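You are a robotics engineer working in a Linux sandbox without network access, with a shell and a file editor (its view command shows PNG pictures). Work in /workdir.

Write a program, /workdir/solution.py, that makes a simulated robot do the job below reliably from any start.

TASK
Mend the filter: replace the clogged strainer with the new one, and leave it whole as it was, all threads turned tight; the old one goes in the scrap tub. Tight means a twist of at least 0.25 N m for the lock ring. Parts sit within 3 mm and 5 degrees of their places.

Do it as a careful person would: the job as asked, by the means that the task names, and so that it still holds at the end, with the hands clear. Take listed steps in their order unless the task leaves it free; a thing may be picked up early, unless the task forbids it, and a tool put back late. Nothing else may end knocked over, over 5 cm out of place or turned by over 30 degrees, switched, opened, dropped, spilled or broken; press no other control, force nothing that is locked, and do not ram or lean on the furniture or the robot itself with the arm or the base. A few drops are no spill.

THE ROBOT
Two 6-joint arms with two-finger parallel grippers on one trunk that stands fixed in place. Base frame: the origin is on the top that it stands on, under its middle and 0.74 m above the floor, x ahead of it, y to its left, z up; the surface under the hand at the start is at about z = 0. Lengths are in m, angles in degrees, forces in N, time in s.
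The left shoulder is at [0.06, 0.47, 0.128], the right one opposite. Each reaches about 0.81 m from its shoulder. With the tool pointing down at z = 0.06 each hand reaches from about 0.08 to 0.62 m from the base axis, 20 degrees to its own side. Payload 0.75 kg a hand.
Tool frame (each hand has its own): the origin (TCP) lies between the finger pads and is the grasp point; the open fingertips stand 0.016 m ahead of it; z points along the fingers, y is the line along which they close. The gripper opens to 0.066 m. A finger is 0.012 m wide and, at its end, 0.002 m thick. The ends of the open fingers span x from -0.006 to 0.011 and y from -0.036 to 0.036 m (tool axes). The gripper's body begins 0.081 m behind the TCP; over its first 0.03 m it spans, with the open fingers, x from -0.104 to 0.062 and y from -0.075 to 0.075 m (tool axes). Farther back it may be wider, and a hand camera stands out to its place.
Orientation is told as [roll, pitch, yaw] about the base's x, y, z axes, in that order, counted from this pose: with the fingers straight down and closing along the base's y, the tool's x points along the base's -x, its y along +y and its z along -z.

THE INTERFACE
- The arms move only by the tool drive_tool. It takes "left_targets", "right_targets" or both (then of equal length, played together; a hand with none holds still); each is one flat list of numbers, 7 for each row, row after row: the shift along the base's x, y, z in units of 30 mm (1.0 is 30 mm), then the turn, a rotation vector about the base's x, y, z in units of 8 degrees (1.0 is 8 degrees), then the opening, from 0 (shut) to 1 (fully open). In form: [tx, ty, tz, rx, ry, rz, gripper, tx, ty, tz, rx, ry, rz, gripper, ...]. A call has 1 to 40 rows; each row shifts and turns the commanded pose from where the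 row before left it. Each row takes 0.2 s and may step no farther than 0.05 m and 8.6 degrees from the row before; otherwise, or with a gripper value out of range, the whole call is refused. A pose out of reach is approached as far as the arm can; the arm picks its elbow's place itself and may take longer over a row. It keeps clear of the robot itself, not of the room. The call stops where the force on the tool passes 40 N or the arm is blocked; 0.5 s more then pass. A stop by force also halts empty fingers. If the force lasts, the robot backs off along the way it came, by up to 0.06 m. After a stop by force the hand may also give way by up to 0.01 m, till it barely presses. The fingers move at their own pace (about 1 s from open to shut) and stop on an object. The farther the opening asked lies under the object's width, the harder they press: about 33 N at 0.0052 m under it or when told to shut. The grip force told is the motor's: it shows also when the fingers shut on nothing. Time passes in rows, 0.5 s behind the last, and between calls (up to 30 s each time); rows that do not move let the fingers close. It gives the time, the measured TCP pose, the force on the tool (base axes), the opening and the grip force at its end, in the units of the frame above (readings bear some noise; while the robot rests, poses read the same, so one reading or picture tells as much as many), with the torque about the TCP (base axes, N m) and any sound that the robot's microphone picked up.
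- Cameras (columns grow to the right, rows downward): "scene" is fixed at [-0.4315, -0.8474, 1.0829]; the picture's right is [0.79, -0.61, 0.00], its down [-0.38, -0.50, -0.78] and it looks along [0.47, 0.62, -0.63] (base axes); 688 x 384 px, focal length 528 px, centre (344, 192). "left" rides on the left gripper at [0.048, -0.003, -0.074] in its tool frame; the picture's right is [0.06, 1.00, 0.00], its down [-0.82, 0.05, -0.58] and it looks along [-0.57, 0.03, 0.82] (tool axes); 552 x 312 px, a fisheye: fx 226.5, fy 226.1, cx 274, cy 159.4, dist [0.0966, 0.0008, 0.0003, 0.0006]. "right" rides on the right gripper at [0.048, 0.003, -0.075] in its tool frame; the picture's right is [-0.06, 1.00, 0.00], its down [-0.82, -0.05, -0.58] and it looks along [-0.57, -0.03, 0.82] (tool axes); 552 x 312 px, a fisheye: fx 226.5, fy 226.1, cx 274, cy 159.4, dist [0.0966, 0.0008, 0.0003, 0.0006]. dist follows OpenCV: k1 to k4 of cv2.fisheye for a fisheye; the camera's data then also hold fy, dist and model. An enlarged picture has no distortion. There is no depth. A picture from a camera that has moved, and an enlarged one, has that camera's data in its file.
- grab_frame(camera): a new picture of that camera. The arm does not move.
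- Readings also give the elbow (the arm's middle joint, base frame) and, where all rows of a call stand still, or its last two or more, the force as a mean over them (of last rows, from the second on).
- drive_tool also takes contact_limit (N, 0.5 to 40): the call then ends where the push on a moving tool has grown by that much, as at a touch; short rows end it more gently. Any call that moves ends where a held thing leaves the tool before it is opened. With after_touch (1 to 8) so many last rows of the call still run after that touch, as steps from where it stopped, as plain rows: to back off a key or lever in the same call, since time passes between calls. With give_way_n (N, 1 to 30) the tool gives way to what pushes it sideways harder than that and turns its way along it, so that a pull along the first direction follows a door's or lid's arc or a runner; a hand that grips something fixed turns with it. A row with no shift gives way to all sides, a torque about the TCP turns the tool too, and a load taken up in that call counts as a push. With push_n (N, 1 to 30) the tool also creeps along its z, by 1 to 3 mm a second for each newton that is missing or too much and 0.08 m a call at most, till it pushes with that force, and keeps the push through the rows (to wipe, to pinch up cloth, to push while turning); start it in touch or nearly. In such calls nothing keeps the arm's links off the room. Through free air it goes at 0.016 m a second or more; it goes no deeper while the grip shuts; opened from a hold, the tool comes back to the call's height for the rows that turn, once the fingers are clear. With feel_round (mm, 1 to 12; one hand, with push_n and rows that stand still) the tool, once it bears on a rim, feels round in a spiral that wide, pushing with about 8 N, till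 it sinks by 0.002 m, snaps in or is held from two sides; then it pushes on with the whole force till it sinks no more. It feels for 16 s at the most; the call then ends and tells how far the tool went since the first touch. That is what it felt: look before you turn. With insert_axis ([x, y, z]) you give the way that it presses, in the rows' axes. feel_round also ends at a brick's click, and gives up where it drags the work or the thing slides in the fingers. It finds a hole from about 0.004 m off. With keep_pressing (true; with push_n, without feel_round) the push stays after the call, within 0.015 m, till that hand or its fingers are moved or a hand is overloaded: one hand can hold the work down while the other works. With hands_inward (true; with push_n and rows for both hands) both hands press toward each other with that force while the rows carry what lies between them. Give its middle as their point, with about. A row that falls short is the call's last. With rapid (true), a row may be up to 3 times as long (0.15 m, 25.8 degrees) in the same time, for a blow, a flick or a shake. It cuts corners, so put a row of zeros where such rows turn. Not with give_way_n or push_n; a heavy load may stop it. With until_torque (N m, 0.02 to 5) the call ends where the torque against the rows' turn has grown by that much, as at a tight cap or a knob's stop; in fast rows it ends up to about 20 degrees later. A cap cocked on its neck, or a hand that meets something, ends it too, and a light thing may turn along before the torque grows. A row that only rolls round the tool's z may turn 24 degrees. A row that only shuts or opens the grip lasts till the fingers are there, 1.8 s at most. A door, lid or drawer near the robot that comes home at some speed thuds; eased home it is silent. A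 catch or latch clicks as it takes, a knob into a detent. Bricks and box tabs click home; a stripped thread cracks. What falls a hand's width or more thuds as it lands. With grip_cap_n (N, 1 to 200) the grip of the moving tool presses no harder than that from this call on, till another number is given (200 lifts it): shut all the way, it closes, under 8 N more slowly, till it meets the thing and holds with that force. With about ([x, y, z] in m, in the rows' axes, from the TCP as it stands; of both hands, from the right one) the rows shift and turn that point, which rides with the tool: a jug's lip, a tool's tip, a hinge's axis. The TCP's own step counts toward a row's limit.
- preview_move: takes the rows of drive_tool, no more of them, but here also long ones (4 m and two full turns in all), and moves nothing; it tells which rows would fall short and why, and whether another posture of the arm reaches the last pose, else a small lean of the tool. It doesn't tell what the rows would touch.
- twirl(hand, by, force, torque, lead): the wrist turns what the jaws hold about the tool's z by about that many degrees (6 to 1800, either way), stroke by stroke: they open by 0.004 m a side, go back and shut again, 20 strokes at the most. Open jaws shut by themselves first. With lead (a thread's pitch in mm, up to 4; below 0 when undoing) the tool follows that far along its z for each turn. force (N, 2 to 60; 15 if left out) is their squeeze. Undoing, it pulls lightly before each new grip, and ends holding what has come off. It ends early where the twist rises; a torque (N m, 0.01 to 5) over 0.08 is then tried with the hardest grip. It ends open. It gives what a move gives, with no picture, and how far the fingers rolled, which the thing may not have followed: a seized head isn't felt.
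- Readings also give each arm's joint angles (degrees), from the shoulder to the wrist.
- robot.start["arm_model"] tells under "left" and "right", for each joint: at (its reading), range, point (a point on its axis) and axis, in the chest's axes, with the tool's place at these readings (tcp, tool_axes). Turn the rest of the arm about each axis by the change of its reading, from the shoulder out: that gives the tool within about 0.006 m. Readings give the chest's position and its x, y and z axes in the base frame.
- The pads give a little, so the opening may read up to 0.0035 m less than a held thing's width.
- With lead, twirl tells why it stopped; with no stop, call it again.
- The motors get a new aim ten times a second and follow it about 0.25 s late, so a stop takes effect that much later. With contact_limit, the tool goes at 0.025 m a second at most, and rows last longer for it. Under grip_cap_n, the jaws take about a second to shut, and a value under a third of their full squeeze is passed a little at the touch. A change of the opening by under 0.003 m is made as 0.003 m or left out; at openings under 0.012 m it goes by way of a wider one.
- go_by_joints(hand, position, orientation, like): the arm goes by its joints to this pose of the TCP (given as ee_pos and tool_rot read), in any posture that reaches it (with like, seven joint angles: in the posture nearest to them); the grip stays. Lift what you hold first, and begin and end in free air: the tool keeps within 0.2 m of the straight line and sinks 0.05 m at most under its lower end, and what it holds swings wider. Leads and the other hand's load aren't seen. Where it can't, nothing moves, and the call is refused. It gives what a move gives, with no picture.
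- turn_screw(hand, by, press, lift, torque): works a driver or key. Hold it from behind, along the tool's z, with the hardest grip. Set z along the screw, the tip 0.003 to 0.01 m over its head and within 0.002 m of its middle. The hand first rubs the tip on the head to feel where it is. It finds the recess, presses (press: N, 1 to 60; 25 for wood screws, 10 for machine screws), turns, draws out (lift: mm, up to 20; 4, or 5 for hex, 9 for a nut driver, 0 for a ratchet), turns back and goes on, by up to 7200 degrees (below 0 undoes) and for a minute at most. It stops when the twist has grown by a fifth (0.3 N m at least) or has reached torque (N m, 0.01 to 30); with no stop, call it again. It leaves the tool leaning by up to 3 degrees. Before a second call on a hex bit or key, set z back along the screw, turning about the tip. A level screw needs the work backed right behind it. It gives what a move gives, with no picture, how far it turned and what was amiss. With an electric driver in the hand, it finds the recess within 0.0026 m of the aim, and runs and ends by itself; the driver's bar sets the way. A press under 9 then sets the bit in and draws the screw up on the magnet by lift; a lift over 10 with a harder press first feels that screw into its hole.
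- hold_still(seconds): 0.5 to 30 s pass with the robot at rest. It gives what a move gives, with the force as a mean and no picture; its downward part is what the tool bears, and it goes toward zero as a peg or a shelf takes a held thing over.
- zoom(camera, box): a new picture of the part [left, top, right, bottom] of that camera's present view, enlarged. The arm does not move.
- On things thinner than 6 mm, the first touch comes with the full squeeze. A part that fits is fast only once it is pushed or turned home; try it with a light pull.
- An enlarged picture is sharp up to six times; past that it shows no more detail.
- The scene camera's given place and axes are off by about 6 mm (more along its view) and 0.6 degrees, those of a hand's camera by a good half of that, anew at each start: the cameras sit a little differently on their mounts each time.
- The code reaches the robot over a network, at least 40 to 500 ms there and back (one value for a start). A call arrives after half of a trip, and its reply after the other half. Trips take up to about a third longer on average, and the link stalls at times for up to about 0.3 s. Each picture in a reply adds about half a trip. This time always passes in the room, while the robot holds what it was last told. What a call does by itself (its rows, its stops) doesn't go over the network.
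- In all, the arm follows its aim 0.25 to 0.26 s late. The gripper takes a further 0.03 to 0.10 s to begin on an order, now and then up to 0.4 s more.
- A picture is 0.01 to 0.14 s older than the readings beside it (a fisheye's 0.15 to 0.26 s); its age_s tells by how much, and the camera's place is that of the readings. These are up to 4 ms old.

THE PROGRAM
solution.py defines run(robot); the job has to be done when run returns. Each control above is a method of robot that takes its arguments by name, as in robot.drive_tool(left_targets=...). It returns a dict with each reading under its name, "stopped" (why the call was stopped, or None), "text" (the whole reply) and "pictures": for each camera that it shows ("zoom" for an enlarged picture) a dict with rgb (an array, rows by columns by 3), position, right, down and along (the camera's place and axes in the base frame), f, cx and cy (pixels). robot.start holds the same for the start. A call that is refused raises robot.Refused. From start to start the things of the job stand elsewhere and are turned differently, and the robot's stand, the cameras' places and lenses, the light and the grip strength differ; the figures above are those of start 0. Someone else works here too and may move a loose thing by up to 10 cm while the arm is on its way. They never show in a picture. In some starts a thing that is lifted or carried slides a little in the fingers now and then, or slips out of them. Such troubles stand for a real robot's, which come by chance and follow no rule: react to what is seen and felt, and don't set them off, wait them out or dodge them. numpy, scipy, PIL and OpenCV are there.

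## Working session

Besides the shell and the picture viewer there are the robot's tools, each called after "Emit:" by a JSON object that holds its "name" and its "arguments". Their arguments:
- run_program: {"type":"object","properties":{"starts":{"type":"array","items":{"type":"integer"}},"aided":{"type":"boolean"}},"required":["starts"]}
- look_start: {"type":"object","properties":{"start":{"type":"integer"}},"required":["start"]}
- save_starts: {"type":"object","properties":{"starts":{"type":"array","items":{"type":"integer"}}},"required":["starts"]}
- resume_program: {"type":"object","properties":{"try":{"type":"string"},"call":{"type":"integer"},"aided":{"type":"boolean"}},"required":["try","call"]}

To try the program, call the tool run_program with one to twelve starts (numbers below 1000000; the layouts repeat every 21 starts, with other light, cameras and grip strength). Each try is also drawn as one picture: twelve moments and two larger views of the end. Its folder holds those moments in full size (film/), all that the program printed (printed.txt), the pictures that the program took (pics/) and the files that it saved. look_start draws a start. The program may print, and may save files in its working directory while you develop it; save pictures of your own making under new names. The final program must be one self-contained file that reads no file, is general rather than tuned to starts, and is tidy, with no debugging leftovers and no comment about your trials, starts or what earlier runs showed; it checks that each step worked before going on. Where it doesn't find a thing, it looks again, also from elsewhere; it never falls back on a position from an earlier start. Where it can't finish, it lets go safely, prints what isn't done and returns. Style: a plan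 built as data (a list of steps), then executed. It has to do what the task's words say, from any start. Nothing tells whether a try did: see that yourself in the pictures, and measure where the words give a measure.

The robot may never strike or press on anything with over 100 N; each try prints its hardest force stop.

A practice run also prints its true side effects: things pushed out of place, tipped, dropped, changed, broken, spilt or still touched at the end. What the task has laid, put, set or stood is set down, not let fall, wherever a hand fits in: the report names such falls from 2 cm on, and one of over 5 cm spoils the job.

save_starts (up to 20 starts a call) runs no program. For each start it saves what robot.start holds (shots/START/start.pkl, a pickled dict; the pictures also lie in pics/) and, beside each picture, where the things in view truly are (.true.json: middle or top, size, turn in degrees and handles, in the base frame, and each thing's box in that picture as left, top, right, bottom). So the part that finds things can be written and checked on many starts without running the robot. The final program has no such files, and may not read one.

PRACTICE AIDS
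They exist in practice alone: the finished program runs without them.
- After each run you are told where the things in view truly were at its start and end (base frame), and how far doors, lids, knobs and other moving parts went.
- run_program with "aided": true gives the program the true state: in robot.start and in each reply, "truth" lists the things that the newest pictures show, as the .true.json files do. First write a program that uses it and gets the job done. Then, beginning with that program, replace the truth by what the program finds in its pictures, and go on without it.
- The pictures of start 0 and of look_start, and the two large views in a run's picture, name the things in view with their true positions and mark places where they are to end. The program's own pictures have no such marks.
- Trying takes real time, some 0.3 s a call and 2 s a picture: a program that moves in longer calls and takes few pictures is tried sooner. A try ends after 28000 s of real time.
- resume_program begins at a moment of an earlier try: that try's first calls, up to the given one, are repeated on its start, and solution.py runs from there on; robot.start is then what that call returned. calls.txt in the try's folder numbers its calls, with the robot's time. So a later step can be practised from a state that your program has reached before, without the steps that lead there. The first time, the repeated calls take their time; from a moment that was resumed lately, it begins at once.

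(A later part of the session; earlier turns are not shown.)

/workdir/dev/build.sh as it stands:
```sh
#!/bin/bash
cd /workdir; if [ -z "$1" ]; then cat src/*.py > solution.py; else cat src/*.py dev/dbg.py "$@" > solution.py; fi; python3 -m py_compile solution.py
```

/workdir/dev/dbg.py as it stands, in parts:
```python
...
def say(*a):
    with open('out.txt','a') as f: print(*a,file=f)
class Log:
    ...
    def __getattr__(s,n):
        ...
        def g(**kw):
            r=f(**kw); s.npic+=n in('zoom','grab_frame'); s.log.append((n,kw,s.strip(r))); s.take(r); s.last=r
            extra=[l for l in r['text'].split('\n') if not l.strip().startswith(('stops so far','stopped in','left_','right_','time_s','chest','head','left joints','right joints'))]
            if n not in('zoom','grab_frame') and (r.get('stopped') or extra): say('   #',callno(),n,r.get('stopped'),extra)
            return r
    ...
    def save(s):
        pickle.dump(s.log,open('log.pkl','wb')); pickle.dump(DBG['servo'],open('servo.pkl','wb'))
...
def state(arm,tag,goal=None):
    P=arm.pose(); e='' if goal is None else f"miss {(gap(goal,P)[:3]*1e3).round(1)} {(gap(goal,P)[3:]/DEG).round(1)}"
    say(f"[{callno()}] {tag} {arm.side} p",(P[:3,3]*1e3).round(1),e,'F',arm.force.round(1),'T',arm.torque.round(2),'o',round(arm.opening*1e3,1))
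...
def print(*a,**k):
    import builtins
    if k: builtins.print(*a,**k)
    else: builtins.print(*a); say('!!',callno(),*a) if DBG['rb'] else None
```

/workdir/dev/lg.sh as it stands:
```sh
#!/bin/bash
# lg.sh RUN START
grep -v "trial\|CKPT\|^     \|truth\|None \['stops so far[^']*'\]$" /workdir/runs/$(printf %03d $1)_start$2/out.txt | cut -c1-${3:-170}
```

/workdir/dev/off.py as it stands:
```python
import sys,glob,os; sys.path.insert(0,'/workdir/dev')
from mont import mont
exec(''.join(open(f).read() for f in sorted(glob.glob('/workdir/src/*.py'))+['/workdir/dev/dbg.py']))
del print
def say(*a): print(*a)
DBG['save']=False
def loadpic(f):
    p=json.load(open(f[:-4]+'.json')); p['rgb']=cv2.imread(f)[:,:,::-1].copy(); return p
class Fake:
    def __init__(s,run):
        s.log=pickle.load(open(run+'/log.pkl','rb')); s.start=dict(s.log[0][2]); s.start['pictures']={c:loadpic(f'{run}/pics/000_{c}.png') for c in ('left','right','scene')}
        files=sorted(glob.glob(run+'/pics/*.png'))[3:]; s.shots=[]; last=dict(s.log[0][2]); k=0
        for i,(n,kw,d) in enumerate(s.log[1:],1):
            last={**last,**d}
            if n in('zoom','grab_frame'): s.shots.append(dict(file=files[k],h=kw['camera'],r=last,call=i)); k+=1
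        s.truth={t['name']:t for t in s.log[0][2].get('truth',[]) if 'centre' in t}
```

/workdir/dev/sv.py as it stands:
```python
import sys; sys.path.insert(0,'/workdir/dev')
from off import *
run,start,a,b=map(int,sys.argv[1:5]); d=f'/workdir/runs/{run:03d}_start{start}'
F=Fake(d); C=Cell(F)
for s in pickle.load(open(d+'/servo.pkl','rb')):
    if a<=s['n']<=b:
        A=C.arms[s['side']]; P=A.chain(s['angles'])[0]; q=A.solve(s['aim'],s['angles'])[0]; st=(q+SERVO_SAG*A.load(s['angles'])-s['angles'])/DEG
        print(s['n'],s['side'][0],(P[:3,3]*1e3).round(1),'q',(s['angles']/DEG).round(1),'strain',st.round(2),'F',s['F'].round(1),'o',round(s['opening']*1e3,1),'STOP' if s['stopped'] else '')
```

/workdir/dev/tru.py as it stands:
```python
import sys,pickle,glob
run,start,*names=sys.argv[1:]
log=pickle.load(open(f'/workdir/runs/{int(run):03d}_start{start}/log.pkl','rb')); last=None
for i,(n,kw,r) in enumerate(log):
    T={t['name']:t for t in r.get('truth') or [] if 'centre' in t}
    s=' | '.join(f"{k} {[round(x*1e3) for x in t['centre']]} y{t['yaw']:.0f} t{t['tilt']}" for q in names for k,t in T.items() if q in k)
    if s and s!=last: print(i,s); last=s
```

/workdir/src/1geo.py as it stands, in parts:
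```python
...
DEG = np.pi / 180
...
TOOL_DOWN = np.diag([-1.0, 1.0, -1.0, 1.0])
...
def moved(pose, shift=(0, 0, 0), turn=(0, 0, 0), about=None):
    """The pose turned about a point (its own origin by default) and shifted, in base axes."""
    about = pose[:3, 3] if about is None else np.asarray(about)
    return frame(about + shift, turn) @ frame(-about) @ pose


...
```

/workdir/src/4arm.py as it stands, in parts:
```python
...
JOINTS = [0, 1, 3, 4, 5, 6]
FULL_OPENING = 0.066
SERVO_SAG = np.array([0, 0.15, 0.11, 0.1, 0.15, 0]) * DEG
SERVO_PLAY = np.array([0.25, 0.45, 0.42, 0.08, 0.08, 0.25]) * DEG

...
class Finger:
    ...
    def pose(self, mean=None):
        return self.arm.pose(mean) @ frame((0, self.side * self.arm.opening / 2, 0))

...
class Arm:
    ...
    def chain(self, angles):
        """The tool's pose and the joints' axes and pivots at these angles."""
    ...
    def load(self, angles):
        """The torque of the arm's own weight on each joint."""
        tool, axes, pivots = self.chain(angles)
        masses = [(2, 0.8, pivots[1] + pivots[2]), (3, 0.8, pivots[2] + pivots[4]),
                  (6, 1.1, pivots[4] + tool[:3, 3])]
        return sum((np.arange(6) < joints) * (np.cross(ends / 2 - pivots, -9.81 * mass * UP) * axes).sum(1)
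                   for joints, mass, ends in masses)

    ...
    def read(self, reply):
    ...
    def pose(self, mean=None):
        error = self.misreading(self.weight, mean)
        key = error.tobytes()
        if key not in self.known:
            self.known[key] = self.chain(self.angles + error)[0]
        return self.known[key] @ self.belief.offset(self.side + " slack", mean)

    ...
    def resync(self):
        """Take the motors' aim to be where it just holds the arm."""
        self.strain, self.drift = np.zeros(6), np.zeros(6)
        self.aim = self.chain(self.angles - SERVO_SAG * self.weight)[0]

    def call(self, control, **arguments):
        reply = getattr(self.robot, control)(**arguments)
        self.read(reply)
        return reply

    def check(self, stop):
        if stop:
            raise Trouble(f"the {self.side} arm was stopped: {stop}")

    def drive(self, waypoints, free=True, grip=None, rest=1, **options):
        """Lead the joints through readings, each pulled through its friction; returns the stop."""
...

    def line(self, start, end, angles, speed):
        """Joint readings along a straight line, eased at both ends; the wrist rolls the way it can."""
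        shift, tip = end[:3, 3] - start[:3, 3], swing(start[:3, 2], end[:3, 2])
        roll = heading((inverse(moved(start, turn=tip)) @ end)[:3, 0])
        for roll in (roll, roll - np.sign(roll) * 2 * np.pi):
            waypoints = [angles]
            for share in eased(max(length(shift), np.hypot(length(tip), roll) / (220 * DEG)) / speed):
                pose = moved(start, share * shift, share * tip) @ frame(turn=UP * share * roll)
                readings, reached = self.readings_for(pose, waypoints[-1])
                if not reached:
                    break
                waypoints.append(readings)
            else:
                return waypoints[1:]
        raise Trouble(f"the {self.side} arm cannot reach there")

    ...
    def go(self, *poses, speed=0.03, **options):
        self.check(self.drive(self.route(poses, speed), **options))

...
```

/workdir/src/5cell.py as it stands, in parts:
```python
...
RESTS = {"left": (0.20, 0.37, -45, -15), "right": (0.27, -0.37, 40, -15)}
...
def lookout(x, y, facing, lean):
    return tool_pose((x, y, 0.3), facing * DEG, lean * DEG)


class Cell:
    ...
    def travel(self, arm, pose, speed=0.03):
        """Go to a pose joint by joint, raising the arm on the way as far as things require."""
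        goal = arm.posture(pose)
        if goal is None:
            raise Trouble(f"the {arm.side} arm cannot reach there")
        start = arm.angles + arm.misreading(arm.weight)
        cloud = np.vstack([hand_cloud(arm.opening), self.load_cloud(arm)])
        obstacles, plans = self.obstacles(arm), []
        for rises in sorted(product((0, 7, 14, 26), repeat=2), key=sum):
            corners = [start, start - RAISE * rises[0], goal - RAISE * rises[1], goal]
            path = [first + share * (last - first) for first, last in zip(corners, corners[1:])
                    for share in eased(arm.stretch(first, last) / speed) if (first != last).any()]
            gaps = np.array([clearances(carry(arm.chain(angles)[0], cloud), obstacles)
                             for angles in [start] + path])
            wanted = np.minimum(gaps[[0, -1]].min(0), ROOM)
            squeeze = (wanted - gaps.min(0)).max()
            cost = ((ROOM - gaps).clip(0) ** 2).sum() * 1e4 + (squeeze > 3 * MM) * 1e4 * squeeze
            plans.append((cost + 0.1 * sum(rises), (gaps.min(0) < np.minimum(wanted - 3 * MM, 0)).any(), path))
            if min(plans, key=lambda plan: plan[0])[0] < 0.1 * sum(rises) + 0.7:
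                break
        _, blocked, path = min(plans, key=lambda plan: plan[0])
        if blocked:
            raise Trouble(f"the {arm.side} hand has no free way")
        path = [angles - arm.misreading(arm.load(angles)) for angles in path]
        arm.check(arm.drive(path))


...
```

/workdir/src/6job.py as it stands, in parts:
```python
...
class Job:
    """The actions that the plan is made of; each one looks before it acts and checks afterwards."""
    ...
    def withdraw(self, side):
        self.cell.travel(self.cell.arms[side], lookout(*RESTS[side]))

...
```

```bash
cd /workdir && for s in 0 12; do dev/lg.sh 21 $s | grep -n "gripped\|turned\|left the tool" | sed -n '15,26p' | cut -c1-150; python3 dev/tru.py 21 $s canister ring lid | awk '$1>=85 && $1<=118' | sed 's/filter //g'; done; python3 dev/sv.py 21 5 275 285
```

```text
41:[100] gripped, ring 106.8 left p [135.9  22.7 127.6] miss [-1.1  0.1 -1.1] [ 0.2 -0.1 -0.4] F [ 0.3 -5.6 -0.2] T [ 0.21 -0.06 -0.01] o 58.5
42:[101] turned 86 left p [136.5  22.  128.4] miss [ 0.6 -0.7  0.1] [-0.3  0.1 -0.1] F [-0.2 -5.1 -5.2] T [ 0.11  0.13 -0.09] o 58.5
44:[107] gripped, ring 107.4 left p [137.7  22.3 131.5] miss [ 0.3 -0.2  2. ] [-0.4  0.1 -0.1] F [-0.6 -0.9 -1.3] T [-0.07  0.02  0.04] o 58.3
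45:[108] turned 86 left p [137.9  23.3 132.3] miss [0.3 1.  0.2] [ 0.2  0.1 -0.3] F [ 0.4 -2.4 -0.7] T [ 0.07 -0.21 -0.08] o 58.3
47:[114] gripped, ring 108.2 left p [137.5  22.8 128.7] miss [ 0.2  0.4 -1.6] [ 0.3 -0.   0.3] F [-1.2  1.8 -0.1] T [-0.06  0.01 -0.04] o 57.9
48:[115] turned 86 left p [137.1  23.1 129.5] miss [-0.4  0.3  0.1] [ 0.2  0.3 -0.2] F [-0.6 -2.2  0.1] T [ 0.15  0.1  -0.09] o 57.9
50:[121] gripped, ring 109.0 left p [136.3  22.7 131. ] miss [-1.   0.2 -0.1] [ 0.1 -0.2 -0.5] F [ 1.5 -3.  -0. ] T [ 0.05 -0.06  0.04] o 58.1
51:[122] turned 86 left p [136.4  22.2 131.7] miss [ 0.1 -0.5  0. ] [-0.2 -0.  -0.3] F [ 1.7 -1.5 -6.3] T [ 0.11  0.15 -0.06] o 58.1
53:[128] gripped, ring 109.8 left p [137.1  22.4 132.8] miss [-0.1  0.1  1. ] [-0.1 -0.1 -0.1] F [-0.3 -4.9  0.2] T [ 0.18 -0.05 -0.02] o 58.7
54:[129] turned 86 left p [136.7  22.7 133.5] miss [-0.4  0.3 -0. ] [-0.1 -0.  -0.2] F [-0.6  3.3 -9.7] T [ 0.04 -0.19 -0.11] o 58.7
56:[135] gripped, ring 110.5 left p [136.3  22.7 132.9] miss [-0.8  0.2  0.4] [-0.  -0.1 -0.4] F [-0.4  4.2 -0.2] T [0.18 0.02 0.04] o 58.5
57:[136] turned 86 left p [136.1  22.  133.5] miss [-0.2 -0.7 -0.1] [-0.  -0.1 -0.2] F [ 1.   0.8 -0.5] T [ 0.09 -0.01 -0.06] o 58.3
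87 canister [129, 21, 58] y-78 t0 | lock ring [129, 21, 117] y77 t0 | lid [129, 21, 136] y-78 t0
94 canister [129, 21, 58] y-78 t0 | lock ring [129, 21, 117] y163 t0 | lid [129, 21, 136] y-78 t0
101 canister [129, 21, 58] y-78 t0 | lock ring [129, 22, 118] y-111 t0 | lid [129, 22, 136] y-78 t0
102 canister [129, 21, 58] y-78 t0 | lock ring [129, 21, 118] y-110 t0 | lid [129, 21, 136] y-78 t0
108 canister [129, 21, 58] y-78 t0 | lock ring [130, 21, 119] y-24 t0 | lid [130, 21, 136] y-78 t0
109 canister [129, 21, 58] y-78 t0 | lock ring [129, 21, 119] y-24 t0 | lid [129, 21, 136] y-78 t0
114 canister [129, 22, 58] y-78 t0 | lock ring [129, 22, 119] y-24 t0 | lid [129, 22, 136] y-78 t0
115 canister [129, 21, 58] y-78 t0 | lock ring [129, 21, 120] y62 t0 | lid [129, 21, 136] y-78 t0
116 canister [129, 21, 58] y-78 t0 | lock ring [129, 21, 119] y62 t0 | lid [129, 21, 136] y-78 t0
42:[96] gripped, ring 110.3 left p [187.1  77.5 133.4] miss [ 0.4 -0.1  1.2] [-0.1 -0.1 -0.4] F [ 1.1 -4.5 -0.2] T [ 0.03  0.07 -0.07] o 58.8
43:[97] turned 139 left p [187.6  78.3 137.2] miss [0.4 0.7 2.6] [-0.4 -0.3  0. ] F [ 1.2 -1.3 -1.3] T [ 0.03  0.04 -0.05] o 58.8
45:[103] gripped, ring 111.1 left p [187.5  77.4 134. ] miss [ 0.2 -0.   0.9] [-0.  -0.1 -0.2] F [0.3 0.6 2.9] T [ 0.04 -0.03  0.06] o 58.8
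46:[104] turned 139 left p [187.1  77.9 138.4] miss [-0.4  0.5  3.3] [-0.5 -0.3 -0.3] F [ 0.5  2.  -1.7] T [-0.06  0.01 -0.08] o 58.8
48:[109] gripped, ring 111.1 left p [187.6  76.8 132.3] miss [ 0.1 -0.4 -0.9] [-0.2  0.1  0. ] F [-1.   2.2 -0.3] T [0.04 0.02 0.04] o 58.1
49:   # 110 drive_tool stopped in row 16 (left hand): the held thing left the tool; the commanded pose is now the measured one ['stopped in row 16 (le
50:[110] turned 83 left p [169.5  65.  140.2] miss [-18.1 -11.8   6.8] [ -2.5  -0.4 -56.7] F [-1.2  0.4  0.1] T [-0.04  0.03 -0.04] o 0.0
51:!! 111 Trying to undo the ring and take off the lid with the magnet: the left arm was stopped: stopped in row 16 (left hand): the held thing left t
69:[164] gripped, ring 111.2 left p [195.2  59.1 132.7] miss [-0.2 -0.5 -0.5] [-0.1  0.2  0. ] F [-1.1  0.1  0.7] T [-0.16  0.03  0.05] o 58.1
70:[165] turned 140 left p [194.8  59.5 133.4] miss [-0.3  0.4 -0.5] [ 0.5  0.2 -0.3] F [-1.   5.5  2.3] T [ 0.08  0.   -0.08] o 58.1
72:[169] gripped, ring 111.2 left p [194.7  60.3 133.7] miss [-0.5  0.9  0.5] [-0.2  0.2 -0.5] F [ 1.1 -3.9  0. ] T [-0.02  0.02  0.04] o 58.1
73:[170] turned 140 left p [196.1  58.8 138.3] miss [ 1.4 -1.5  3.4] [-0.3  0.2 -0.1] F [ 1.  -4.  -0.7] T [ 0.07 -0.06 -0.07] o 58.1
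86 canister [184, 77, 58] y-86 t0 | lock ring [184, 77, 119] y27 t0 | lid [184, 77, 136] y-86 t0
90 canister [184, 77, 58] y-87 t0 | lock ring [184, 77, 119] y27 t0 | lid [184, 77, 136] y-86 t0
91 canister [184, 77, 58] y-87 t0 | lock ring [184, 77, 121] y166 t0 | lid [185, 77, 136] y-86 t0
92 canister [184, 77, 58] y-87 t0 | lock ring [185, 77, 121] y166 t0 | lid [185, 77, 136] y-86 t0
93 canister [184, 77, 58] y-87 t0 | lock ring [185, 77, 121] y166 t0 | lid [185, 77, 136] y-87 t0
96 canister [185, 77, 58] y-87 t0 | lock ring [185, 77, 121] y166 t0 | lid [185, 77, 136] y-87 t0
97 canister [185, 77, 58] y-87 t0 | lock ring [186, 77, 124] y-55 t1 | lid [185, 77, 136] y-87 t0
98 canister [185, 77, 58] y-87 t0 | lock ring [185, 77, 122] y-54 t0 | lid [185, 77, 136] y-87 t0
99 canister [185, 77, 58] y-87 t0 | lock ring [185, 77, 121] y-54 t0 | lid [185, 77, 136] y-87 t0
101 canister [185, 76, 58] y-87 t0 | lock ring [185, 77, 121] y-54 t0 | lid [185, 77, 136] y-87 t0
104 canister [185, 77, 58] y-87 t0 | lock ring [185, 76, 126] y85 t1 | lid [185, 77, 136] y-86 t0
105 canister [185, 77, 58] y-87 t0 | lock ring [185, 77, 121] y85 t0 | lid [185, 77, 136] y-86 t0
106 canister [185, 77, 58] y-87 t0 | lock ring [185, 76, 121] y85 t0 | lid [185, 77, 136] y-86 t0
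110 canister [198, 67, 63] y-74 t8 | lock ring [201, 75, 125] y63 t8 | lid [203, 78, 140] y-89 t11
111 canister [198, 67, 63] y-74 t8 | lock ring [201, 75, 125] y63 t8 | lid [203, 76, 139] y-87 t8
112 canister [197, 67, 63] y-74 t8 | lock ring [201, 75, 125] y63 t8 | lid [203, 76, 139] y-87 t8
114 canister [198, 67, 62] y-74 t7 | lock ring [202, 74, 124] y62 t7 | lid [203, 74, 139] y-97 t6
115 canister [198, 67, 62] y-74 t7 | lock ring [202, 74, 124] y62 t7 | lid [203, 75, 139] y-97 t7
117 canister [194, 58, 58] y-74 t0 | lock ring [194, 58, 121] y63 t0 | lid [195, 59, 136] y-95 t0
118 canister [194, 57, 58] y-73 t0 | lock ring [194, 57, 121] y64 t0 | lid [195, 58, 136] y-94 t0
276 l [298.1 136.2 184.4] q [ 54.5 -15.6 135.   -2.5   1.    2.3] strain [  9.67  18.49  18.64  10.58 -61.22  -5.42] F [-0.1  0.   2.2] o 66.0 
277 l [298.  136.3 183.6] q [ 54.6 -15.6 135.1 -13.2   1.1  13.1] strain [  9.57  18.42  18.58  21.34 -61.23 -16.17] F [ 0.1 -0.2  1.5] o 54.9 
279 l [297.3 135.1 183.7] q [ 54.7 -15.5 135.3 -21.    0.4  21.3] strain [  21.76   38.32   37.98   42.75 -105.27  -27.7 ] F [ 0.6 -0.7  2.2] o 54.9 
281 l [297.  135.3 183.2] q [ 54.7 -15.5 135.3  -5.9   0.4   6.2] strain [  79.     86.12   43.22  143.45 -105.29   25.85] F [ 0.3 -0.9  0.6] o 54.9 
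283 l [190.1 194.7 215.6] q [ 63.4 -43.1 158.4  -9.1 -12.8 -11.8] strain [ 29.98 -58.93  19.36 -53.65 -46.34 -25.77] F [ 1.   1.2 -0.3] o 54.9 STOP
284 l [189.8 194.6 215.4] q [ 63.3 -43.1 158.4 -10.4 -12.8 -10.7] strain [ 0.13 -0.    0.01  1.33 -0.03 -1.03] F [ 0.1 -0.5 -1.9] o 54.9 
285 l [190.2 194.5 216.2] q [ 63.4 -43.1 158.4  -8.6 -12.9 -11.8] strain [-0.05 -0.02  0.03 -0.43  0.11  0.01] F [ 0.   1.4 -0.9] o 66.0 
```

```bash
cd /workdir
sed -i "s/if n not in('zoom','grab_frame') and (r.get('stopped') or extra)/extra=[l for l in extra if 'so far' not in l]\n            if n not in('zoom','grab_frame') and (r.get('stopped') or extra)/" dev/dbg.py
cat > solution.py <<'E'
import pickle, numpy as np
def run(robot):
    log=pickle.load(open('/workdir/runs/021_start5/log.pkl','rb'))
    n,kw,r=log[103]
    rows=np.array(kw['left_targets']).reshape(-1,7)
    f=open('out.txt','w')
    print(rows.round(2)[::4],file=f)
    for k in range(0,len(rows),2):
        r=robot.drive_tool(left_targets=[float(x) for x in rows[k:k+2].ravel()])
        T={t['name']:t for t in r.get('truth') or [] if 'centre' in t}
        print(k,r['time_s'],r['left_ee_pos'],r['left_tool_rot'],r['left_force'],r['left_ft_torque'][2],r['left_opening'],' | '.join(f"{n[-4:]} {[round(x*1e3) for x in t['centre']]} y{t['yaw']:.0f} t{t['tilt']}" for n,t in T.items() if n in('lock ring','filter canister')),r['stopped'],file=f)
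        if r['stopped']: break
    f.close()
E
head -c 600 runs/021_start5/calls.txt; sed -n 100,106p runs/021_start5/calls.txt | cut -c1-200; ls runs | tail -8; grep -c . runs/020_start*/out.txt; grep -h "turned\|gripped" runs/020_start5/out.txt | tail -8 | cut -c1-140
```

```text
1 3.4 s drive_tool
2 3.5 s zoom
3 4.6 s drive_tool
4 4.7 s grab_frame
5 5.0 s zoom
6 6.7 s drive_tool
7 6.8 s grab_frame
8 7.1 s zoom
9 9.4 s drive_tool
10 12.6 s drive_tool
11 12.7 s zoom
12 13.8 s drive_tool
13 13.9 s grab_frame
14 14.0 s zoom
15 15.8 s drive_tool
16 15.8 s grab_frame
17 16.4 s zoom
18 18.8 s drive_tool
19 27.9 s drive_tool
20 28.6 s drive_tool
21 28.7 s zoom
22 30.6 s drive_tool
23 30.7 s zoom
24 32.3 s drive_tool
25 32.4 s zoom
26 34.4 s drive_tool
27 34.4 s zoom
28 36.2 s drive_tool
29 37.4 s drive_tool
30 38.6 s drive_tool
31 40.0 s drive_tool
32 40.1 s zoom
33 41.9 s dr100 211.7 s drive_tool
101 212.8 s drive_tool
102 214.3 s drive_tool
103 219.0 s drive_tool
104 220.6 s drive_tool
105 222.2 s hold_still
106 223.0 s drive_tool
019_start12
019_start5
020_start0
020_start12
020_start5
021_start0
021_start12
021_start5
runs/020_start0/out.txt:192
runs/020_start12/out.txt:64
runs/020_start5/out.txt:88
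[82] gripped left p [280.8  91.4 128.1] miss [-0.2  0.3 -0.1] [-0.   0.1 -0.4] F [-2.3  3.8 -0.3] T [-0.14 -0.04 -0.03] o 58.8
[83] turned, ring 106.2 left p [281.9  91.1 129.3] miss [ 1.1 -0.3 -0. ] [-0.3  0.2 -0.3] F [ 0.5 -0.9 -6.2] T [-0.05 -0.29 -0.09] o 58.8
[89] gripped left p [281.3  90.3 128.1] miss [ 0.4 -0.8 -0.2] [-0.2 -0.1 -0.2] F [-1.5  1.4 -0. ] T [ 0.08 -0.11  0.02] o 58.8
[90] turned, ring 106.3 left p [281.9  91.8 129.9] miss [0.6 1.5 0.6] [ 0.3  0.1 -0.4] F [0.1 2.2 0.2] T [ 0.16  0.   -0.07] o 58.8
[96] gripped left p [282.   90.6 129.6] miss [ 0.5 -0.4  1.3] [-0.3 -0.2 -0.2] F [ 2.7 -3.9  0. ] T [ 0.02 -0.01  0.02] o 58.5
[97] turned, ring 106.3 left p [281.8  92.2 131.8] miss [-0.2  1.6  1. ] [-0.2 -0.   0. ] F [-0.4  2.8 -2.4] T [-0.02 -0.03 -0.1 ] o 58.5
[102] gripped left p [281.8  90.6 132.9] miss [ 0.2 -0.4  1.2] [-0.2  0.1 -0.3] F [-0.3  0.2 -0.5] T [-0.02 -0.02  0.04] o 58.2
[103] turned, ring 109.7 left p [283.8  89.1 138.7] miss [ 1.9 -1.4  4.7] [-0.8 -0.2  0.1] F [ 0.9  0.7 -1.7] T [ 0.04  0.05 -0.04] o 58.2
```

Emit:
{"name": "resume_program", "arguments": {"try": "021_start5", "call": 102, "aided": true}}

```text
start 5: the program ran to its end; ended at 225 s after 8 calls; force stops 0; side effects: mf pot is still touched; mf magnet is still touched; picture: runs/022_start5/film.png
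truly, at the start (base frame, m): filter canister middle [0.281, 0.09, 0.058], turned -99.0 degrees; strainer middle [0.261, -0.259, 0.069], turned -50.0 degrees; filter lid middle [0.281, 0.09, 0.136], turned -99.0 degrees; lock ring middle [0.281, 0.09, 0.112], turned -99.0 degrees; red magnet middle [0.281, 0.09, 0.111], turned -99.0 degrees; scrap tub top [0.27, 0.314, 0.004], turned -81.0 degrees; leaflet middle [0.516, 0.407, 0.133], turned -75.0 degrees; scrap tub middle [0.27, 0.314, 0.025], turned -81.0 degrees; service board middle [0.292, -0.228, 0.027], turned -81.0 degrees
truly, at the end (base frame, m): filter canister middle [0.284, 0.078, 0.061], turned -71.0 degrees; strainer middle [0.261, -0.259, 0.069], turned -50.0 degrees; filter lid middle [0.288, 0.086, 0.14], turned -87.0 degrees; lock ring middle [0.287, 0.083, 0.124], turned -68.0 degrees; red magnet middle [0.286, 0.082, 0.116], turned -87.0 degrees; scrap tub top [0.27, 0.314, 0.004], turned -81.0 degrees; scrap tub middle [0.27, 0.314, 0.025], turned -81.0 degrees; service board middle [0.292, -0.228, 0.027], turned -81.0 degrees; leaflet middle [0.516, 0.407, 0.133], turned -75.0 degrees
```

```bash
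cd /workdir && cat runs/022_start5/out.txt | cut -c1-260
```

```text
[[ 0.01  0.02  0.01  0.02  0.03  0.44  0.  ]
 [ 0.01 -0.01  0.02  0.    0.02  0.52  0.  ]
 [ 0.   -0.    0.02  0.    0.03  0.75  0.  ]
 [-0.    0.    0.03 -0.01  0.04  0.9   0.  ]
 [-0.01  0.02  0.02  0.    0.05  0.84  0.  ]
 [-0.   -0.    0.    0.    0.04  0.63  0.  ]
 [-0.   -0.    0.    0.    0.02  0.43  0.  ]]
0 215.3 [0.2779, 0.0856, 0.1356] [-2.0, -0.5, -52.6] [0.2, -1.2, 2.7] -0.67 0.0582 ster [279, 87, 58] y-96 t0 | ring [279, 87, 121] y-46 t0 None
2 216.3 [0.2773, 0.0859, 0.1359] [-2.0, -0.1, -45.9] [-0.3, 1.3, 2.3] -0.98 0.0582 ster [279, 87, 58] y-89 t0 | ring [279, 87, 121] y-39 t0 None
4 217.3 [0.2739, 0.0854, 0.1357] [-2.0, 0.6, -37.5] [-2.7, 0.6, 1.0] -0.9 0.0585 ster [275, 86, 58] y-81 t0 | ring [275, 86, 121] y-31 t0 None
6 218.9 [0.2718, 0.0815, 0.136] [-2.5, 0.6, -26.6] [-1.4, -2.5, 0.8] -0.63 0.0585 ster [274, 82, 58] y-70 t1 | ring [273, 82, 122] y-21 t1 None
8 220.0 [0.2691, 0.0816, 0.1359] [-2.2, 1.6, -14.5] [-4.9, -1.6, -1.7] -0.8 0.0576 ster [277, 81, 58] y-71 t0 | ring [277, 81, 122] y-21 t0 None
10 221.5 [0.2656, 0.079, 0.136] [-2.1, 2.5, -0.2] [-3.6, -2.2, -1.3] -0.27 0.0546 ster [280, 79, 58] y-71 t1 | ring [281, 80, 122] y-21 t1 None
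12 223.1 [0.2604, 0.0748, 0.1368] [-1.9, 3.5, 14.1] [-4.8, -7.2, -0.4] -0.17 0.0489 ster [281, 79, 59] y-71 t1 | ring [282, 80, 122] y-21 t1 None
14 224.9 [0.2515, 0.0694, 0.1432] [-2.1, 4.4, 27.6] [0.2, -0.9, 0.4] 0.02 0.0 ster [284, 78, 61] y-71 t5 | ring [287, 83, 124] y-68 t5 stopped in row 2 (left hand): the held thing left the tool; the commanded pose is now the measured one
```

```bash
cd /workdir && cat > solution.py <<'E'
import pickle, numpy as np
def run(robot):
    f=open('out.txt','w')
    def d(tag,rows,**kw):
        r=robot.drive_tool(left_targets=[float(x) for row in rows for x in row],**kw)
        T={t['name']:t for t in r.get('truth') or [] if 'centre' in t}
        print(tag,r['left_ee_pos'],r['left_tool_rot'],r['left_force'],r['left_ft_torque'][2],r['left_opening'],' | '.join(f"{n[-4:]} {[round(x*1e3) for x in t['centre']]} y{t['yaw']:.0f} t{t['tilt']}" for n,t in T.items() if n in('lock ring','filter canister')),r['stopped'],[l for l in r['text'].split('\n') if 'heard' in l],file=f,flush=True)
    up=lambda mm,n=2:[[0,0,mm/30/n,0,0,0,0]]*n
    tn=lambda deg,n=2:[[0,0,0,0,0,deg/8/n,0]]*n
    d('still',up(0))
    for k in range(4): d('up4',up(4))
    for k in range(3): d('ccw4',tn(4))
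    for k in range(4): d('cw4',tn(-4))
    for k in range(4): d('ccw4',tn(4))
E
```

```text
(no output)
```

Emit:
{"name": "resume_program", "arguments": {"try": "021_start5", "call": 102, "aided": true}}

```text
start 5: the program ran to its end; ended at 230 s after 16 calls; force stops 0; side effects: mf pot is still touched; mf ring is still touched; picture: runs/023_start5/film.png
truly, at the start (base frame, m): filter canister middle [0.281, 0.09, 0.058], turned -99.0 degrees; strainer middle [0.261, -0.259, 0.069], turned -50.0 degrees; filter lid middle [0.281, 0.09, 0.136], turned -99.0 degrees; lock ring middle [0.281, 0.09, 0.112], turned -99.0 degrees; red magnet middle [0.281, 0.09, 0.111], turned -99.0 degrees; scrap tub top [0.27, 0.314, 0.004], turned -81.0 degrees; leaflet middle [0.516, 0.407, 0.133], turned -75.0 degrees; scrap tub middle [0.27, 0.314, 0.025], turned -81.0 degrees; service board middle [0.292, -0.228, 0.027], turned -81.0 degrees
truly, at the end (base frame, m): filter canister middle [0.277, 0.088, 0.058], turned -97.0 degrees; strainer middle [0.261, -0.259, 0.069], turned -50.0 degrees; filter lid middle [0.278, 0.089, 0.136], turned -94.0 degrees; lock ring middle [0.279, 0.089, 0.13], turned -39.0 degrees; red magnet middle [0.278, 0.089, 0.111], turned -94.0 degrees; scrap tub top [0.27, 0.314, 0.004], turned -81.0 degrees; scrap tub middle [0.27, 0.314, 0.025], turned -81.0 degrees; service board middle [0.292, -0.228, 0.027], turned -81.0 degrees; leaflet middle [0.516, 0.407, 0.133], turned -75.0 degrees
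```

```bash
cd /workdir && cat runs/023_start5/out.txt | cut -c1-260
```

```text
still [0.2783, 0.0861, 0.1356] [-1.9, -0.6, -57.3] [-0.6, -0.5, 5.1] -0.03 0.0582 ster [280, 87, 58] y-98 t0 | ring [280, 87, 121] y-50 t0 None []
up4 [0.2783, 0.0862, 0.1356] [-1.9, -0.5, -57.3] [-0.7, -3.1, 0.3] 0.03 0.0582 ster [280, 87, 58] y-98 t0 | ring [280, 87, 121] y-50 t0 None []
up4 [0.2755, 0.0874, 0.136] [-2.0, 0.1, -57.4] [-2.8, 0.3, -6.7] 0.04 0.0582 ster [277, 89, 58] y-97 t0 | ring [277, 89, 121] y-50 t0 None []
up4 [0.2754, 0.0885, 0.1391] [-1.9, 0.6, -57.5] [-0.9, 2.6, -2.1] 0.02 0.0582 ster [277, 89, 58] y-97 t0 | ring [277, 90, 125] y-50 t0 None []
up4 [0.2754, 0.0889, 0.1417] [-1.8, 0.8, -57.5] [-2.0, 1.9, -2.0] -0.01 0.0582 ster [277, 89, 58] y-97 t0 | ring [277, 90, 127] y-50 t1 None []
ccw4 [0.2761, 0.0887, 0.1429] [-1.7, 0.8, -53.8] [-0.2, -0.6, -1.7] -0.06 0.0582 ster [277, 89, 58] y-97 t0 | ring [278, 90, 129] y-47 t1 None []
ccw4 [0.2767, 0.0885, 0.1429] [-1.5, 0.8, -49.7] [-0.4, -0.4, -1.3] -0.04 0.0582 ster [277, 89, 58] y-97 t0 | ring [278, 90, 129] y-43 t1 None []
ccw4 [0.2776, 0.0877, 0.1431] [-1.4, 0.6, -45.6] [0.4, -0.7, -0.6] -0.07 0.0582 ster [277, 88, 58] y-97 t0 | ring [279, 89, 129] y-38 t1 None []
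cw4 [0.2773, 0.0875, 0.1431] [-1.6, 0.5, -49.1] [-0.7, -0.7, -1.4] 0.02 0.0582 ster [277, 88, 58] y-97 t0 | ring [279, 89, 129] y-42 t0 None []
cw4 [0.2772, 0.0875, 0.1432] [-1.7, 0.4, -53.3] [1.1, -1.3, 0.1] 0.0 0.0582 ster [277, 88, 58] y-97 t0 | ring [279, 89, 129] y-46 t0 None []
cw4 [0.2771, 0.0874, 0.1433] [-1.8, 0.3, -57.0] [-0.1, -0.6, -0.7] 0.06 0.0582 ster [277, 88, 58] y-97 t0 | ring [279, 89, 129] y-50 t0 None []
cw4 [0.2767, 0.0881, 0.1436] [-1.8, 0.4, -61.0] [0.2, 1.1, -1.5] 0.04 0.0582 ster [277, 88, 58] y-97 t0 | ring [278, 89, 129] y-54 t0 None []
ccw4 [0.277, 0.088, 0.1437] [-1.8, 0.4, -58.0] [0.3, -0.8, 0.0] -0.08 0.0582 ster [277, 88, 58] y-97 t0 | ring [279, 89, 129] y-51 t0 None []
ccw4 [0.2772, 0.0886, 0.1437] [-1.7, 0.6, -53.7] [-1.2, 0.9, -0.9] -0.04 0.0582 ster [277, 88, 58] y-97 t0 | ring [279, 90, 129] y-46 t0 None []
ccw4 [0.2774, 0.088, 0.1438] [-1.6, 0.7, -49.8] [0.4, -0.5, -0.8] -0.03 0.0582 ster [277, 88, 58] y-97 t0 | ring [279, 90, 129] y-43 t0 None []
ccw4 [0.2776, 0.0879, 0.1439] [-1.6, 0.7, -45.8] [0.7, -0.6, -0.5] -0.05 0.0582 ster [277, 88, 58] y-97 t0 | ring [279, 89, 130] y-39 t0 None []
```

```bash
cd /workdir
grep -h "out of reach" runs/021_start*/out.txt | cut -c1-420 | awk '!s[substr($0,30,130)]++' | head -8; python3 - <<'E'
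import pickle,numpy as np
log=pickle.load(open('runs/021_start5/log.pkl','rb'))
print(log[0][2]['arm_model']['left']['range'])
print(log[112][2]['text'][:900])
E
dev/lg.sh 21 0 130 | grep -n "!!\|#" | head -30
```

```text
   # 158 drive_tool None ["right hand out of reach, approached as far as the arm can: row 15 (row 15: the arm can't take that pose from this posture; short by 0.007 m and 2.0 degrees)"]
   # 166 drive_tool None ['right hand out of reach, approached as far as the arm can: row 16 (row 16: joint 5 at its end (1 is at the shoulder); short by 0.007 m and 1.0 degrees)']
   # 168 drive_tool None ['right hand out of reach, approached as far as the arm can: row 1 (row 1: joint 5 at its end (1 is at the shoulder); short by 0.01 m and 2.0 degrees)']
   # 112 drive_tool None ["right hand out of reach, approached as far as the arm can: row 19 (row 19: the arm can't take that pose from this posture; short by 0.013 m and 4.0 degrees)"]
   # 120 drive_tool None ["right hand out of reach, approached as far as the arm can: row 1 (row 1: the arm can't take that pose from this posture; short by 0.01 m and 1.0 degrees)"]
   # 131 drive_tool stopped in row 12 (right hand): the force on the tool passed its limit at 41 N (the readings are from after the stop); the commanded pose is now the measured one ['right hand out of reach, approached as far as the arm can: row 12 (row 12: joint 2 at its end (1 is at the shoulder); short by 0.027 m and 7.0 degrees)', 'stops so far: 1, the hardest at 41 N', 'stopped in row 12 (right hand): the force
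   # 276 drive_tool None ["left hand out of reach, approached as far as the arm can: row 22 (row 22: the arm can't take that pose from this posture; short by 0.006 m and 4.0 degrees)", 'stops so far: 1, the hardest at 41 N']
   # 279 drive_tool None ["left hand out of reach, approached as far as the arm can: row 1 (row 1: the arm can't take that pose from this posture; short by 0.015 m and 5.0 degrees)", 'stops so far: 1, the hardest at 41 N']
[[-175.0, 175.0], [-104.0, 70.0], [0.0, 0.0], [2.0, 178.0], [-175.0, 175.0], [-105.0, 126.0], [-175.0, 175.0]]
time_s: 245.2
left_ee_pos: [0.1946, 0.3674, 0.2995]
left_tool_rot: [-2.0, 14.2, -46.5]
left_force: [1.0, -1.0, 1.2]
left_ft_torque: [-0.05, -0.02, 0.03]
left_opening: 0.066
left_finger_force: 0.0
left_joint angles: [37.5, -25.1, 0.0, 102.0, -0.2, 117.5, -8.8]
left_elbow: [0.002, 0.5149, 0.4251]
right_ee_pos: [0.3821, -0.0458, 0.1949]
right_tool_rot: [-19.2, -62.4, 74.1]
right_force: [-1.3, 1.1, -2.9]
right_ft_torque: [0.01, -0.04, 0.02]
right_opening: 0.066
right_finger_force: 0.0
right_joint angles: [52.9, 5.3, 0.0, 112.2, 8.1, -1.6, -17.8]
right_elbow: [0.1129, -0.4011, 0.4207]
right hand out of reach, approached as far as the arm can: row 19 (row 19: the arm can't take that pose from this posture; short by 0.013 m and 4.0 degrees)
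right joints allow a turn about the tool's z of: [240.0, -170.0]
chest position: [-0.0, -0.0, 0.128]
chest axes: [[1.0, 0.0, 0.0], [0.0, 1.0, 0.0], [0.0, 0.
63:   # 149 drive_tool stopped in row 15 (left hand): the held thing left the tool; the commanded pose is now the measured one ['stop
65:!! 150 Trying to undo the ring and take off the lid with the magnet: the left arm was stopped: stopped in row 15 (left hand): the 
66:   # 158 drive_tool None ["right hand out of reach, approached as far as the arm can: row 15 (row 15: the arm can't take that pose
70:   # 166 drive_tool None ['right hand out of reach, approached as far as the arm can: row 16 (row 16: joint 5 at its end (1 is at 
72:   # 168 drive_tool None ['right hand out of reach, approached as far as the arm can: row 1 (row 1: joint 5 at its end (1 is at th
74:   # 171 drive_tool stopped in row 18 (right hand): the force on the tool passed its limit at 49 N (the readings are from after th
75:!! 171 Trying to undo the ring and take off the lid with the magnet: the right arm was stopped: stopped in row 18 (right hand): th
118:   # 268 drive_tool None ['heard: pop', 'stops so far: 1, the hardest at 49 N']
191:!! 360 Trying to put the new strainer in: the new strainer is not seen over the canister
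201:!! 403 Trying to put the new strainer in: the tub is nowhere to be seen
210:!! 445 Trying to put the new strainer in: the tub is nowhere to be seen
211:!! 445 GAVE UP 4
```

```bash
cd /workdir && python3 - <<'E'
import re
p='src/4arm.py'; s=open(p).read()
s=s.replace('''    def line(self, start, end, angles, speed):''','''    def leap(self, angles):
        """Go to these readings by the joints alone."""
        self.strain = np.sign(angles - self.angles) * self.play
        centre = angles + self.strain - SERVO_SAG * self.load(angles) - self.drift
        aim = self.chain(centre)[0]
        turn = Rotation.from_matrix((aim @ TOOL_DOWN)[:3, :3]).as_euler("xyz", degrees=True)
        reply = self.call("go_by_joints", hand=self.side, position=aim[:3, 3].tolist(),
                          orientation=turn.tolist(), like=np.insert(centre / DEG, 2, 0).tolist())
        self.aim = aim
        if reply["stopped"]:
            self.resync()
        self.check(reply["stopped"])

    def follow(self, path):
        """Follow joint readings; rows cannot lead the wrist through straight, so it leaps there."""
        pitches = np.array([angles[4] for angles in [self.angles, *path]])
        if pitches[0] * pitches[-1] < 0:
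            bent = np.flatnonzero(np.abs(pitches) > STRAIGHT_WRIST)
            before = bent[pitches[bent] * pitches[0] > 0].max(initial=0)
            after = bent[pitches[bent] * pitches[0] < 0].min(initial=len(path))
            self.check(self.drive(path[:before], rest=0))
            self.leap(path[after - 1])
            path = path[after:]
        self.check(self.drive(path))

    def line(self, start, end, angles, speed):''')
s=s.replace('''FULL_OPENING = 0.066
''','''FULL_OPENING = 0.066
STRAIGHT_WRIST = 12 * DEG
''')
open(p,'w').write(s)
p='src/5cell.py'; s=open(p).read()
s=s.replace("        arm.check(arm.drive(path))\n","        arm.follow(path)\n")
open(p,'w').write(s)
E
cat > dev/e15.py <<'E'
def run(robot):
    rb=Log(robot); DBG['rb']=rb
    try:
        rb.start=dict(pickle.load(open('/workdir/runs/021_start5/log.pkl','rb'))[0][2],**{k:v for k,v in robot.start.items() if k!='pictures'})
        for c,p in rb.start['pictures'].items(): p['rgb']=np.zeros((312,552,3),np.uint8)
        J=Job(rb); A=J.right
        A.grip=1.0
        r=rb.preview_move(right_targets=[0,0,1,0,0,0,1]*3); say(list(r.keys()),r['text'])
        r=rb.preview_move(right_targets=[5,5,5,0,0,0,1]*3); say(r['text'])
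        q0=A.angles.copy(); P0=A.pose()
        up=moved(P0,(-0.0,-0.03,0.12)); A.go(up); up=A.pose()
        for k in range(2):
            J.withdraw('right'); state(A,'rest',lookout(*RESTS['right'])); say(A.angles/DEG)
            J.cell.travel(A,up); state(A,'level',up); say(A.angles/DEG)
        for n,kw,r in rb.log:
            if n!='start' and 'right_joint angles' in r: say(n,r['time_s'],r['right_joint angles'],np.round(kw.get('like',0),1), r['text'].split('\n')[-1][:100] if n=='go_by_joints' else '')
    except Exception: say(traceback.format_exc()); print('CRASH')
    finally: rb.save()
E
dev/build.sh dev/e15.py
```

```text
(no output)
```

Emit:
{"name": "resume_program", "arguments": {"try": "021_start5", "call": 111, "aided": true}}

```text
start 5: the program ran to its end; ended at 273 s after 15 calls; force stops 0; side effects: none; picture: runs/024_start5/film.png
truly, at the start (base frame, m): filter canister middle [0.281, 0.09, 0.058], turned -99.0 degrees; strainer middle [0.261, -0.259, 0.069], turned -50.0 degrees; filter lid middle [0.281, 0.09, 0.136], turned -99.0 degrees; lock ring middle [0.281, 0.09, 0.112], turned -99.0 degrees; red magnet middle [0.281, 0.09, 0.111], turned -99.0 degrees; scrap tub top [0.27, 0.314, 0.004], turned -81.0 degrees; leaflet middle [0.516, 0.407, 0.133], turned -75.0 degrees; scrap tub middle [0.27, 0.314, 0.025], turned -81.0 degrees; service board middle [0.292, -0.228, 0.027], turned -81.0 degrees
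truly, at the end (base frame, m): filter canister middle [0.279, 0.064, 0.058], turned -69.0 degrees; strainer middle [0.261, -0.259, 0.069], turned -50.0 degrees; filter lid middle [0.279, 0.063, 0.136], turned -88.0 degrees; lock ring middle [0.279, 0.064, 0.121], turned -60.0 degrees; red magnet middle [0.279, 0.063, 0.111], turned -88.0 degrees; scrap tub top [0.27, 0.314, 0.004], turned -81.0 degrees; scrap tub middle [0.27, 0.314, 0.025], turned -81.0 degrees; service board middle [0.292, -0.228, 0.027], turned -81.0 degrees; leaflet middle [0.516, 0.407, 0.133], turned -75.0 degrees
```

```bash
cd /workdir && cat runs/024_start5/out.txt | cut -c1-400
```

```text
   # 1 preview_move None ['every row is in reach']
['stopped', 'text', 'every row is in reach', 'truth', 'pictures'] every row is in reach
   # 2 preview_move None ['right hand would fall short: row 2, 3 (row 2: the arm is stretched; short by 0.218 m and 0.0 degrees; no clear posture reaches the last pose from here)']
right hand would fall short: row 2, 3 (row 2: the arm is stretched; short by 0.218 m and 0.0 degrees; no clear posture reaches the last pose from here)
[6] rest right p [ 267.6 -366.5  301.9] miss [-2.4  3.5  1.9] [1.4 0.5 1.1] F [ 0.1  0.5 -2. ] T [ 0.04 -0.05 -0.06] o 66.0
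[ 28.1817 -13.4551  91.618   -2.1772 116.3079 -13.8984]
[9] level right p [251.3   5.3 215.6] miss [ 1.1 -0.3  0.9] [-0.1 -0.2 -0.1] F [-0.5 -0.2  2.2] T [-0.06 -0.01 -0.02] o 66.0
[ 62.4929   5.3105 124.6782 -23.5894 -38.5317  19.6327]
[12] rest right p [ 270.  -371.6  301.6] miss [-0.  -1.6  1.6] [-0.4 -0.3 -0.3] F [ 0.1  0.1 -2. ] T [ 0.01  0.   -0.08] o 66.0
[ 28.0884 -13.4338  91.7335  -3.8602 116.3124 -12.8858]
[15] level right p [246.1   6.9 214.8] miss [-4.1  1.3  0.1] [-0.4  0.   0.7] F [1.5 1.3 2.3] T [-0.09 -0.01  0.01] o 66.0
[ 62.9706   5.2254 124.6825 -24.3222 -38.2197  20.3792]
drive_tool 242.2 [62.6, 5.4, 0.0, 124.8, -23.5, -38.7, 19.7] 0 
drive_tool 244.2 [56.3, 1.9, 0.0, 119.1, -21.6, -12.8, 15.1] 0 
go_by_joints 245.6 [50.1, -1.3, 0.0, 112.7, -15.2, 17.7, 7.1] [ 49.9  -2.7   0.  111.6 -14.8  17.8   6.7] head pan, tilt: [-7.5, 54.9]
drive_tool 250.0 [28.2, -13.4, 0.0, 91.6, -2.2, 116.4, -13.9] 0 
drive_tool 254.2 [50.2, -1.7, 0.0, 112.4, -15.7, 18.4, 7.5] 0 
go_by_joints 255.6 [56.7, 2.2, 0.0, 118.9, -19.0, -12.1, 13.1] [ 56.9   1.9   0.  118.9 -19.6 -13.   13.8] head pan, tilt: [-7.5, 54.9]
drive_tool 257.8 [62.5, 5.3, 0.0, 124.7, -23.4, -38.5, 19.5] 0 
drive_tool 259.8 [56.8, 2.4, 0.0, 119.4, -18.8, -13.0, 12.8] 0 
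go_by_joints 261.2 [49.9, -1.3, 0.0, 112.7, -17.2, 17.4, 8.3] [ 49.7  -2.7   0.  111.4 -16.7  17.8   7.6] head pan, tilt: [-7.5, 54.9]
drive_tool 265.6 [28.1, -13.4, 0.0, 91.7, -3.8, 116.3, -12.9] 0 
drive_tool 269.8 [49.9, -1.5, 0.0, 112.4, -15.4, 18.1, 7.1] 0 
go_by_joints 271.2 [56.9, 2.2, 0.0, 119.1, -22.1, -12.3, 16.1] [ 57.2   1.9   0.  119.1 -21.  -13.   15. ] head pan, tilt: [-7.5, 54.9]
drive_tool 273.4 [62.9, 5.3, 0.0, 124.7, -24.4, -38.3, 20.4] 0 
```

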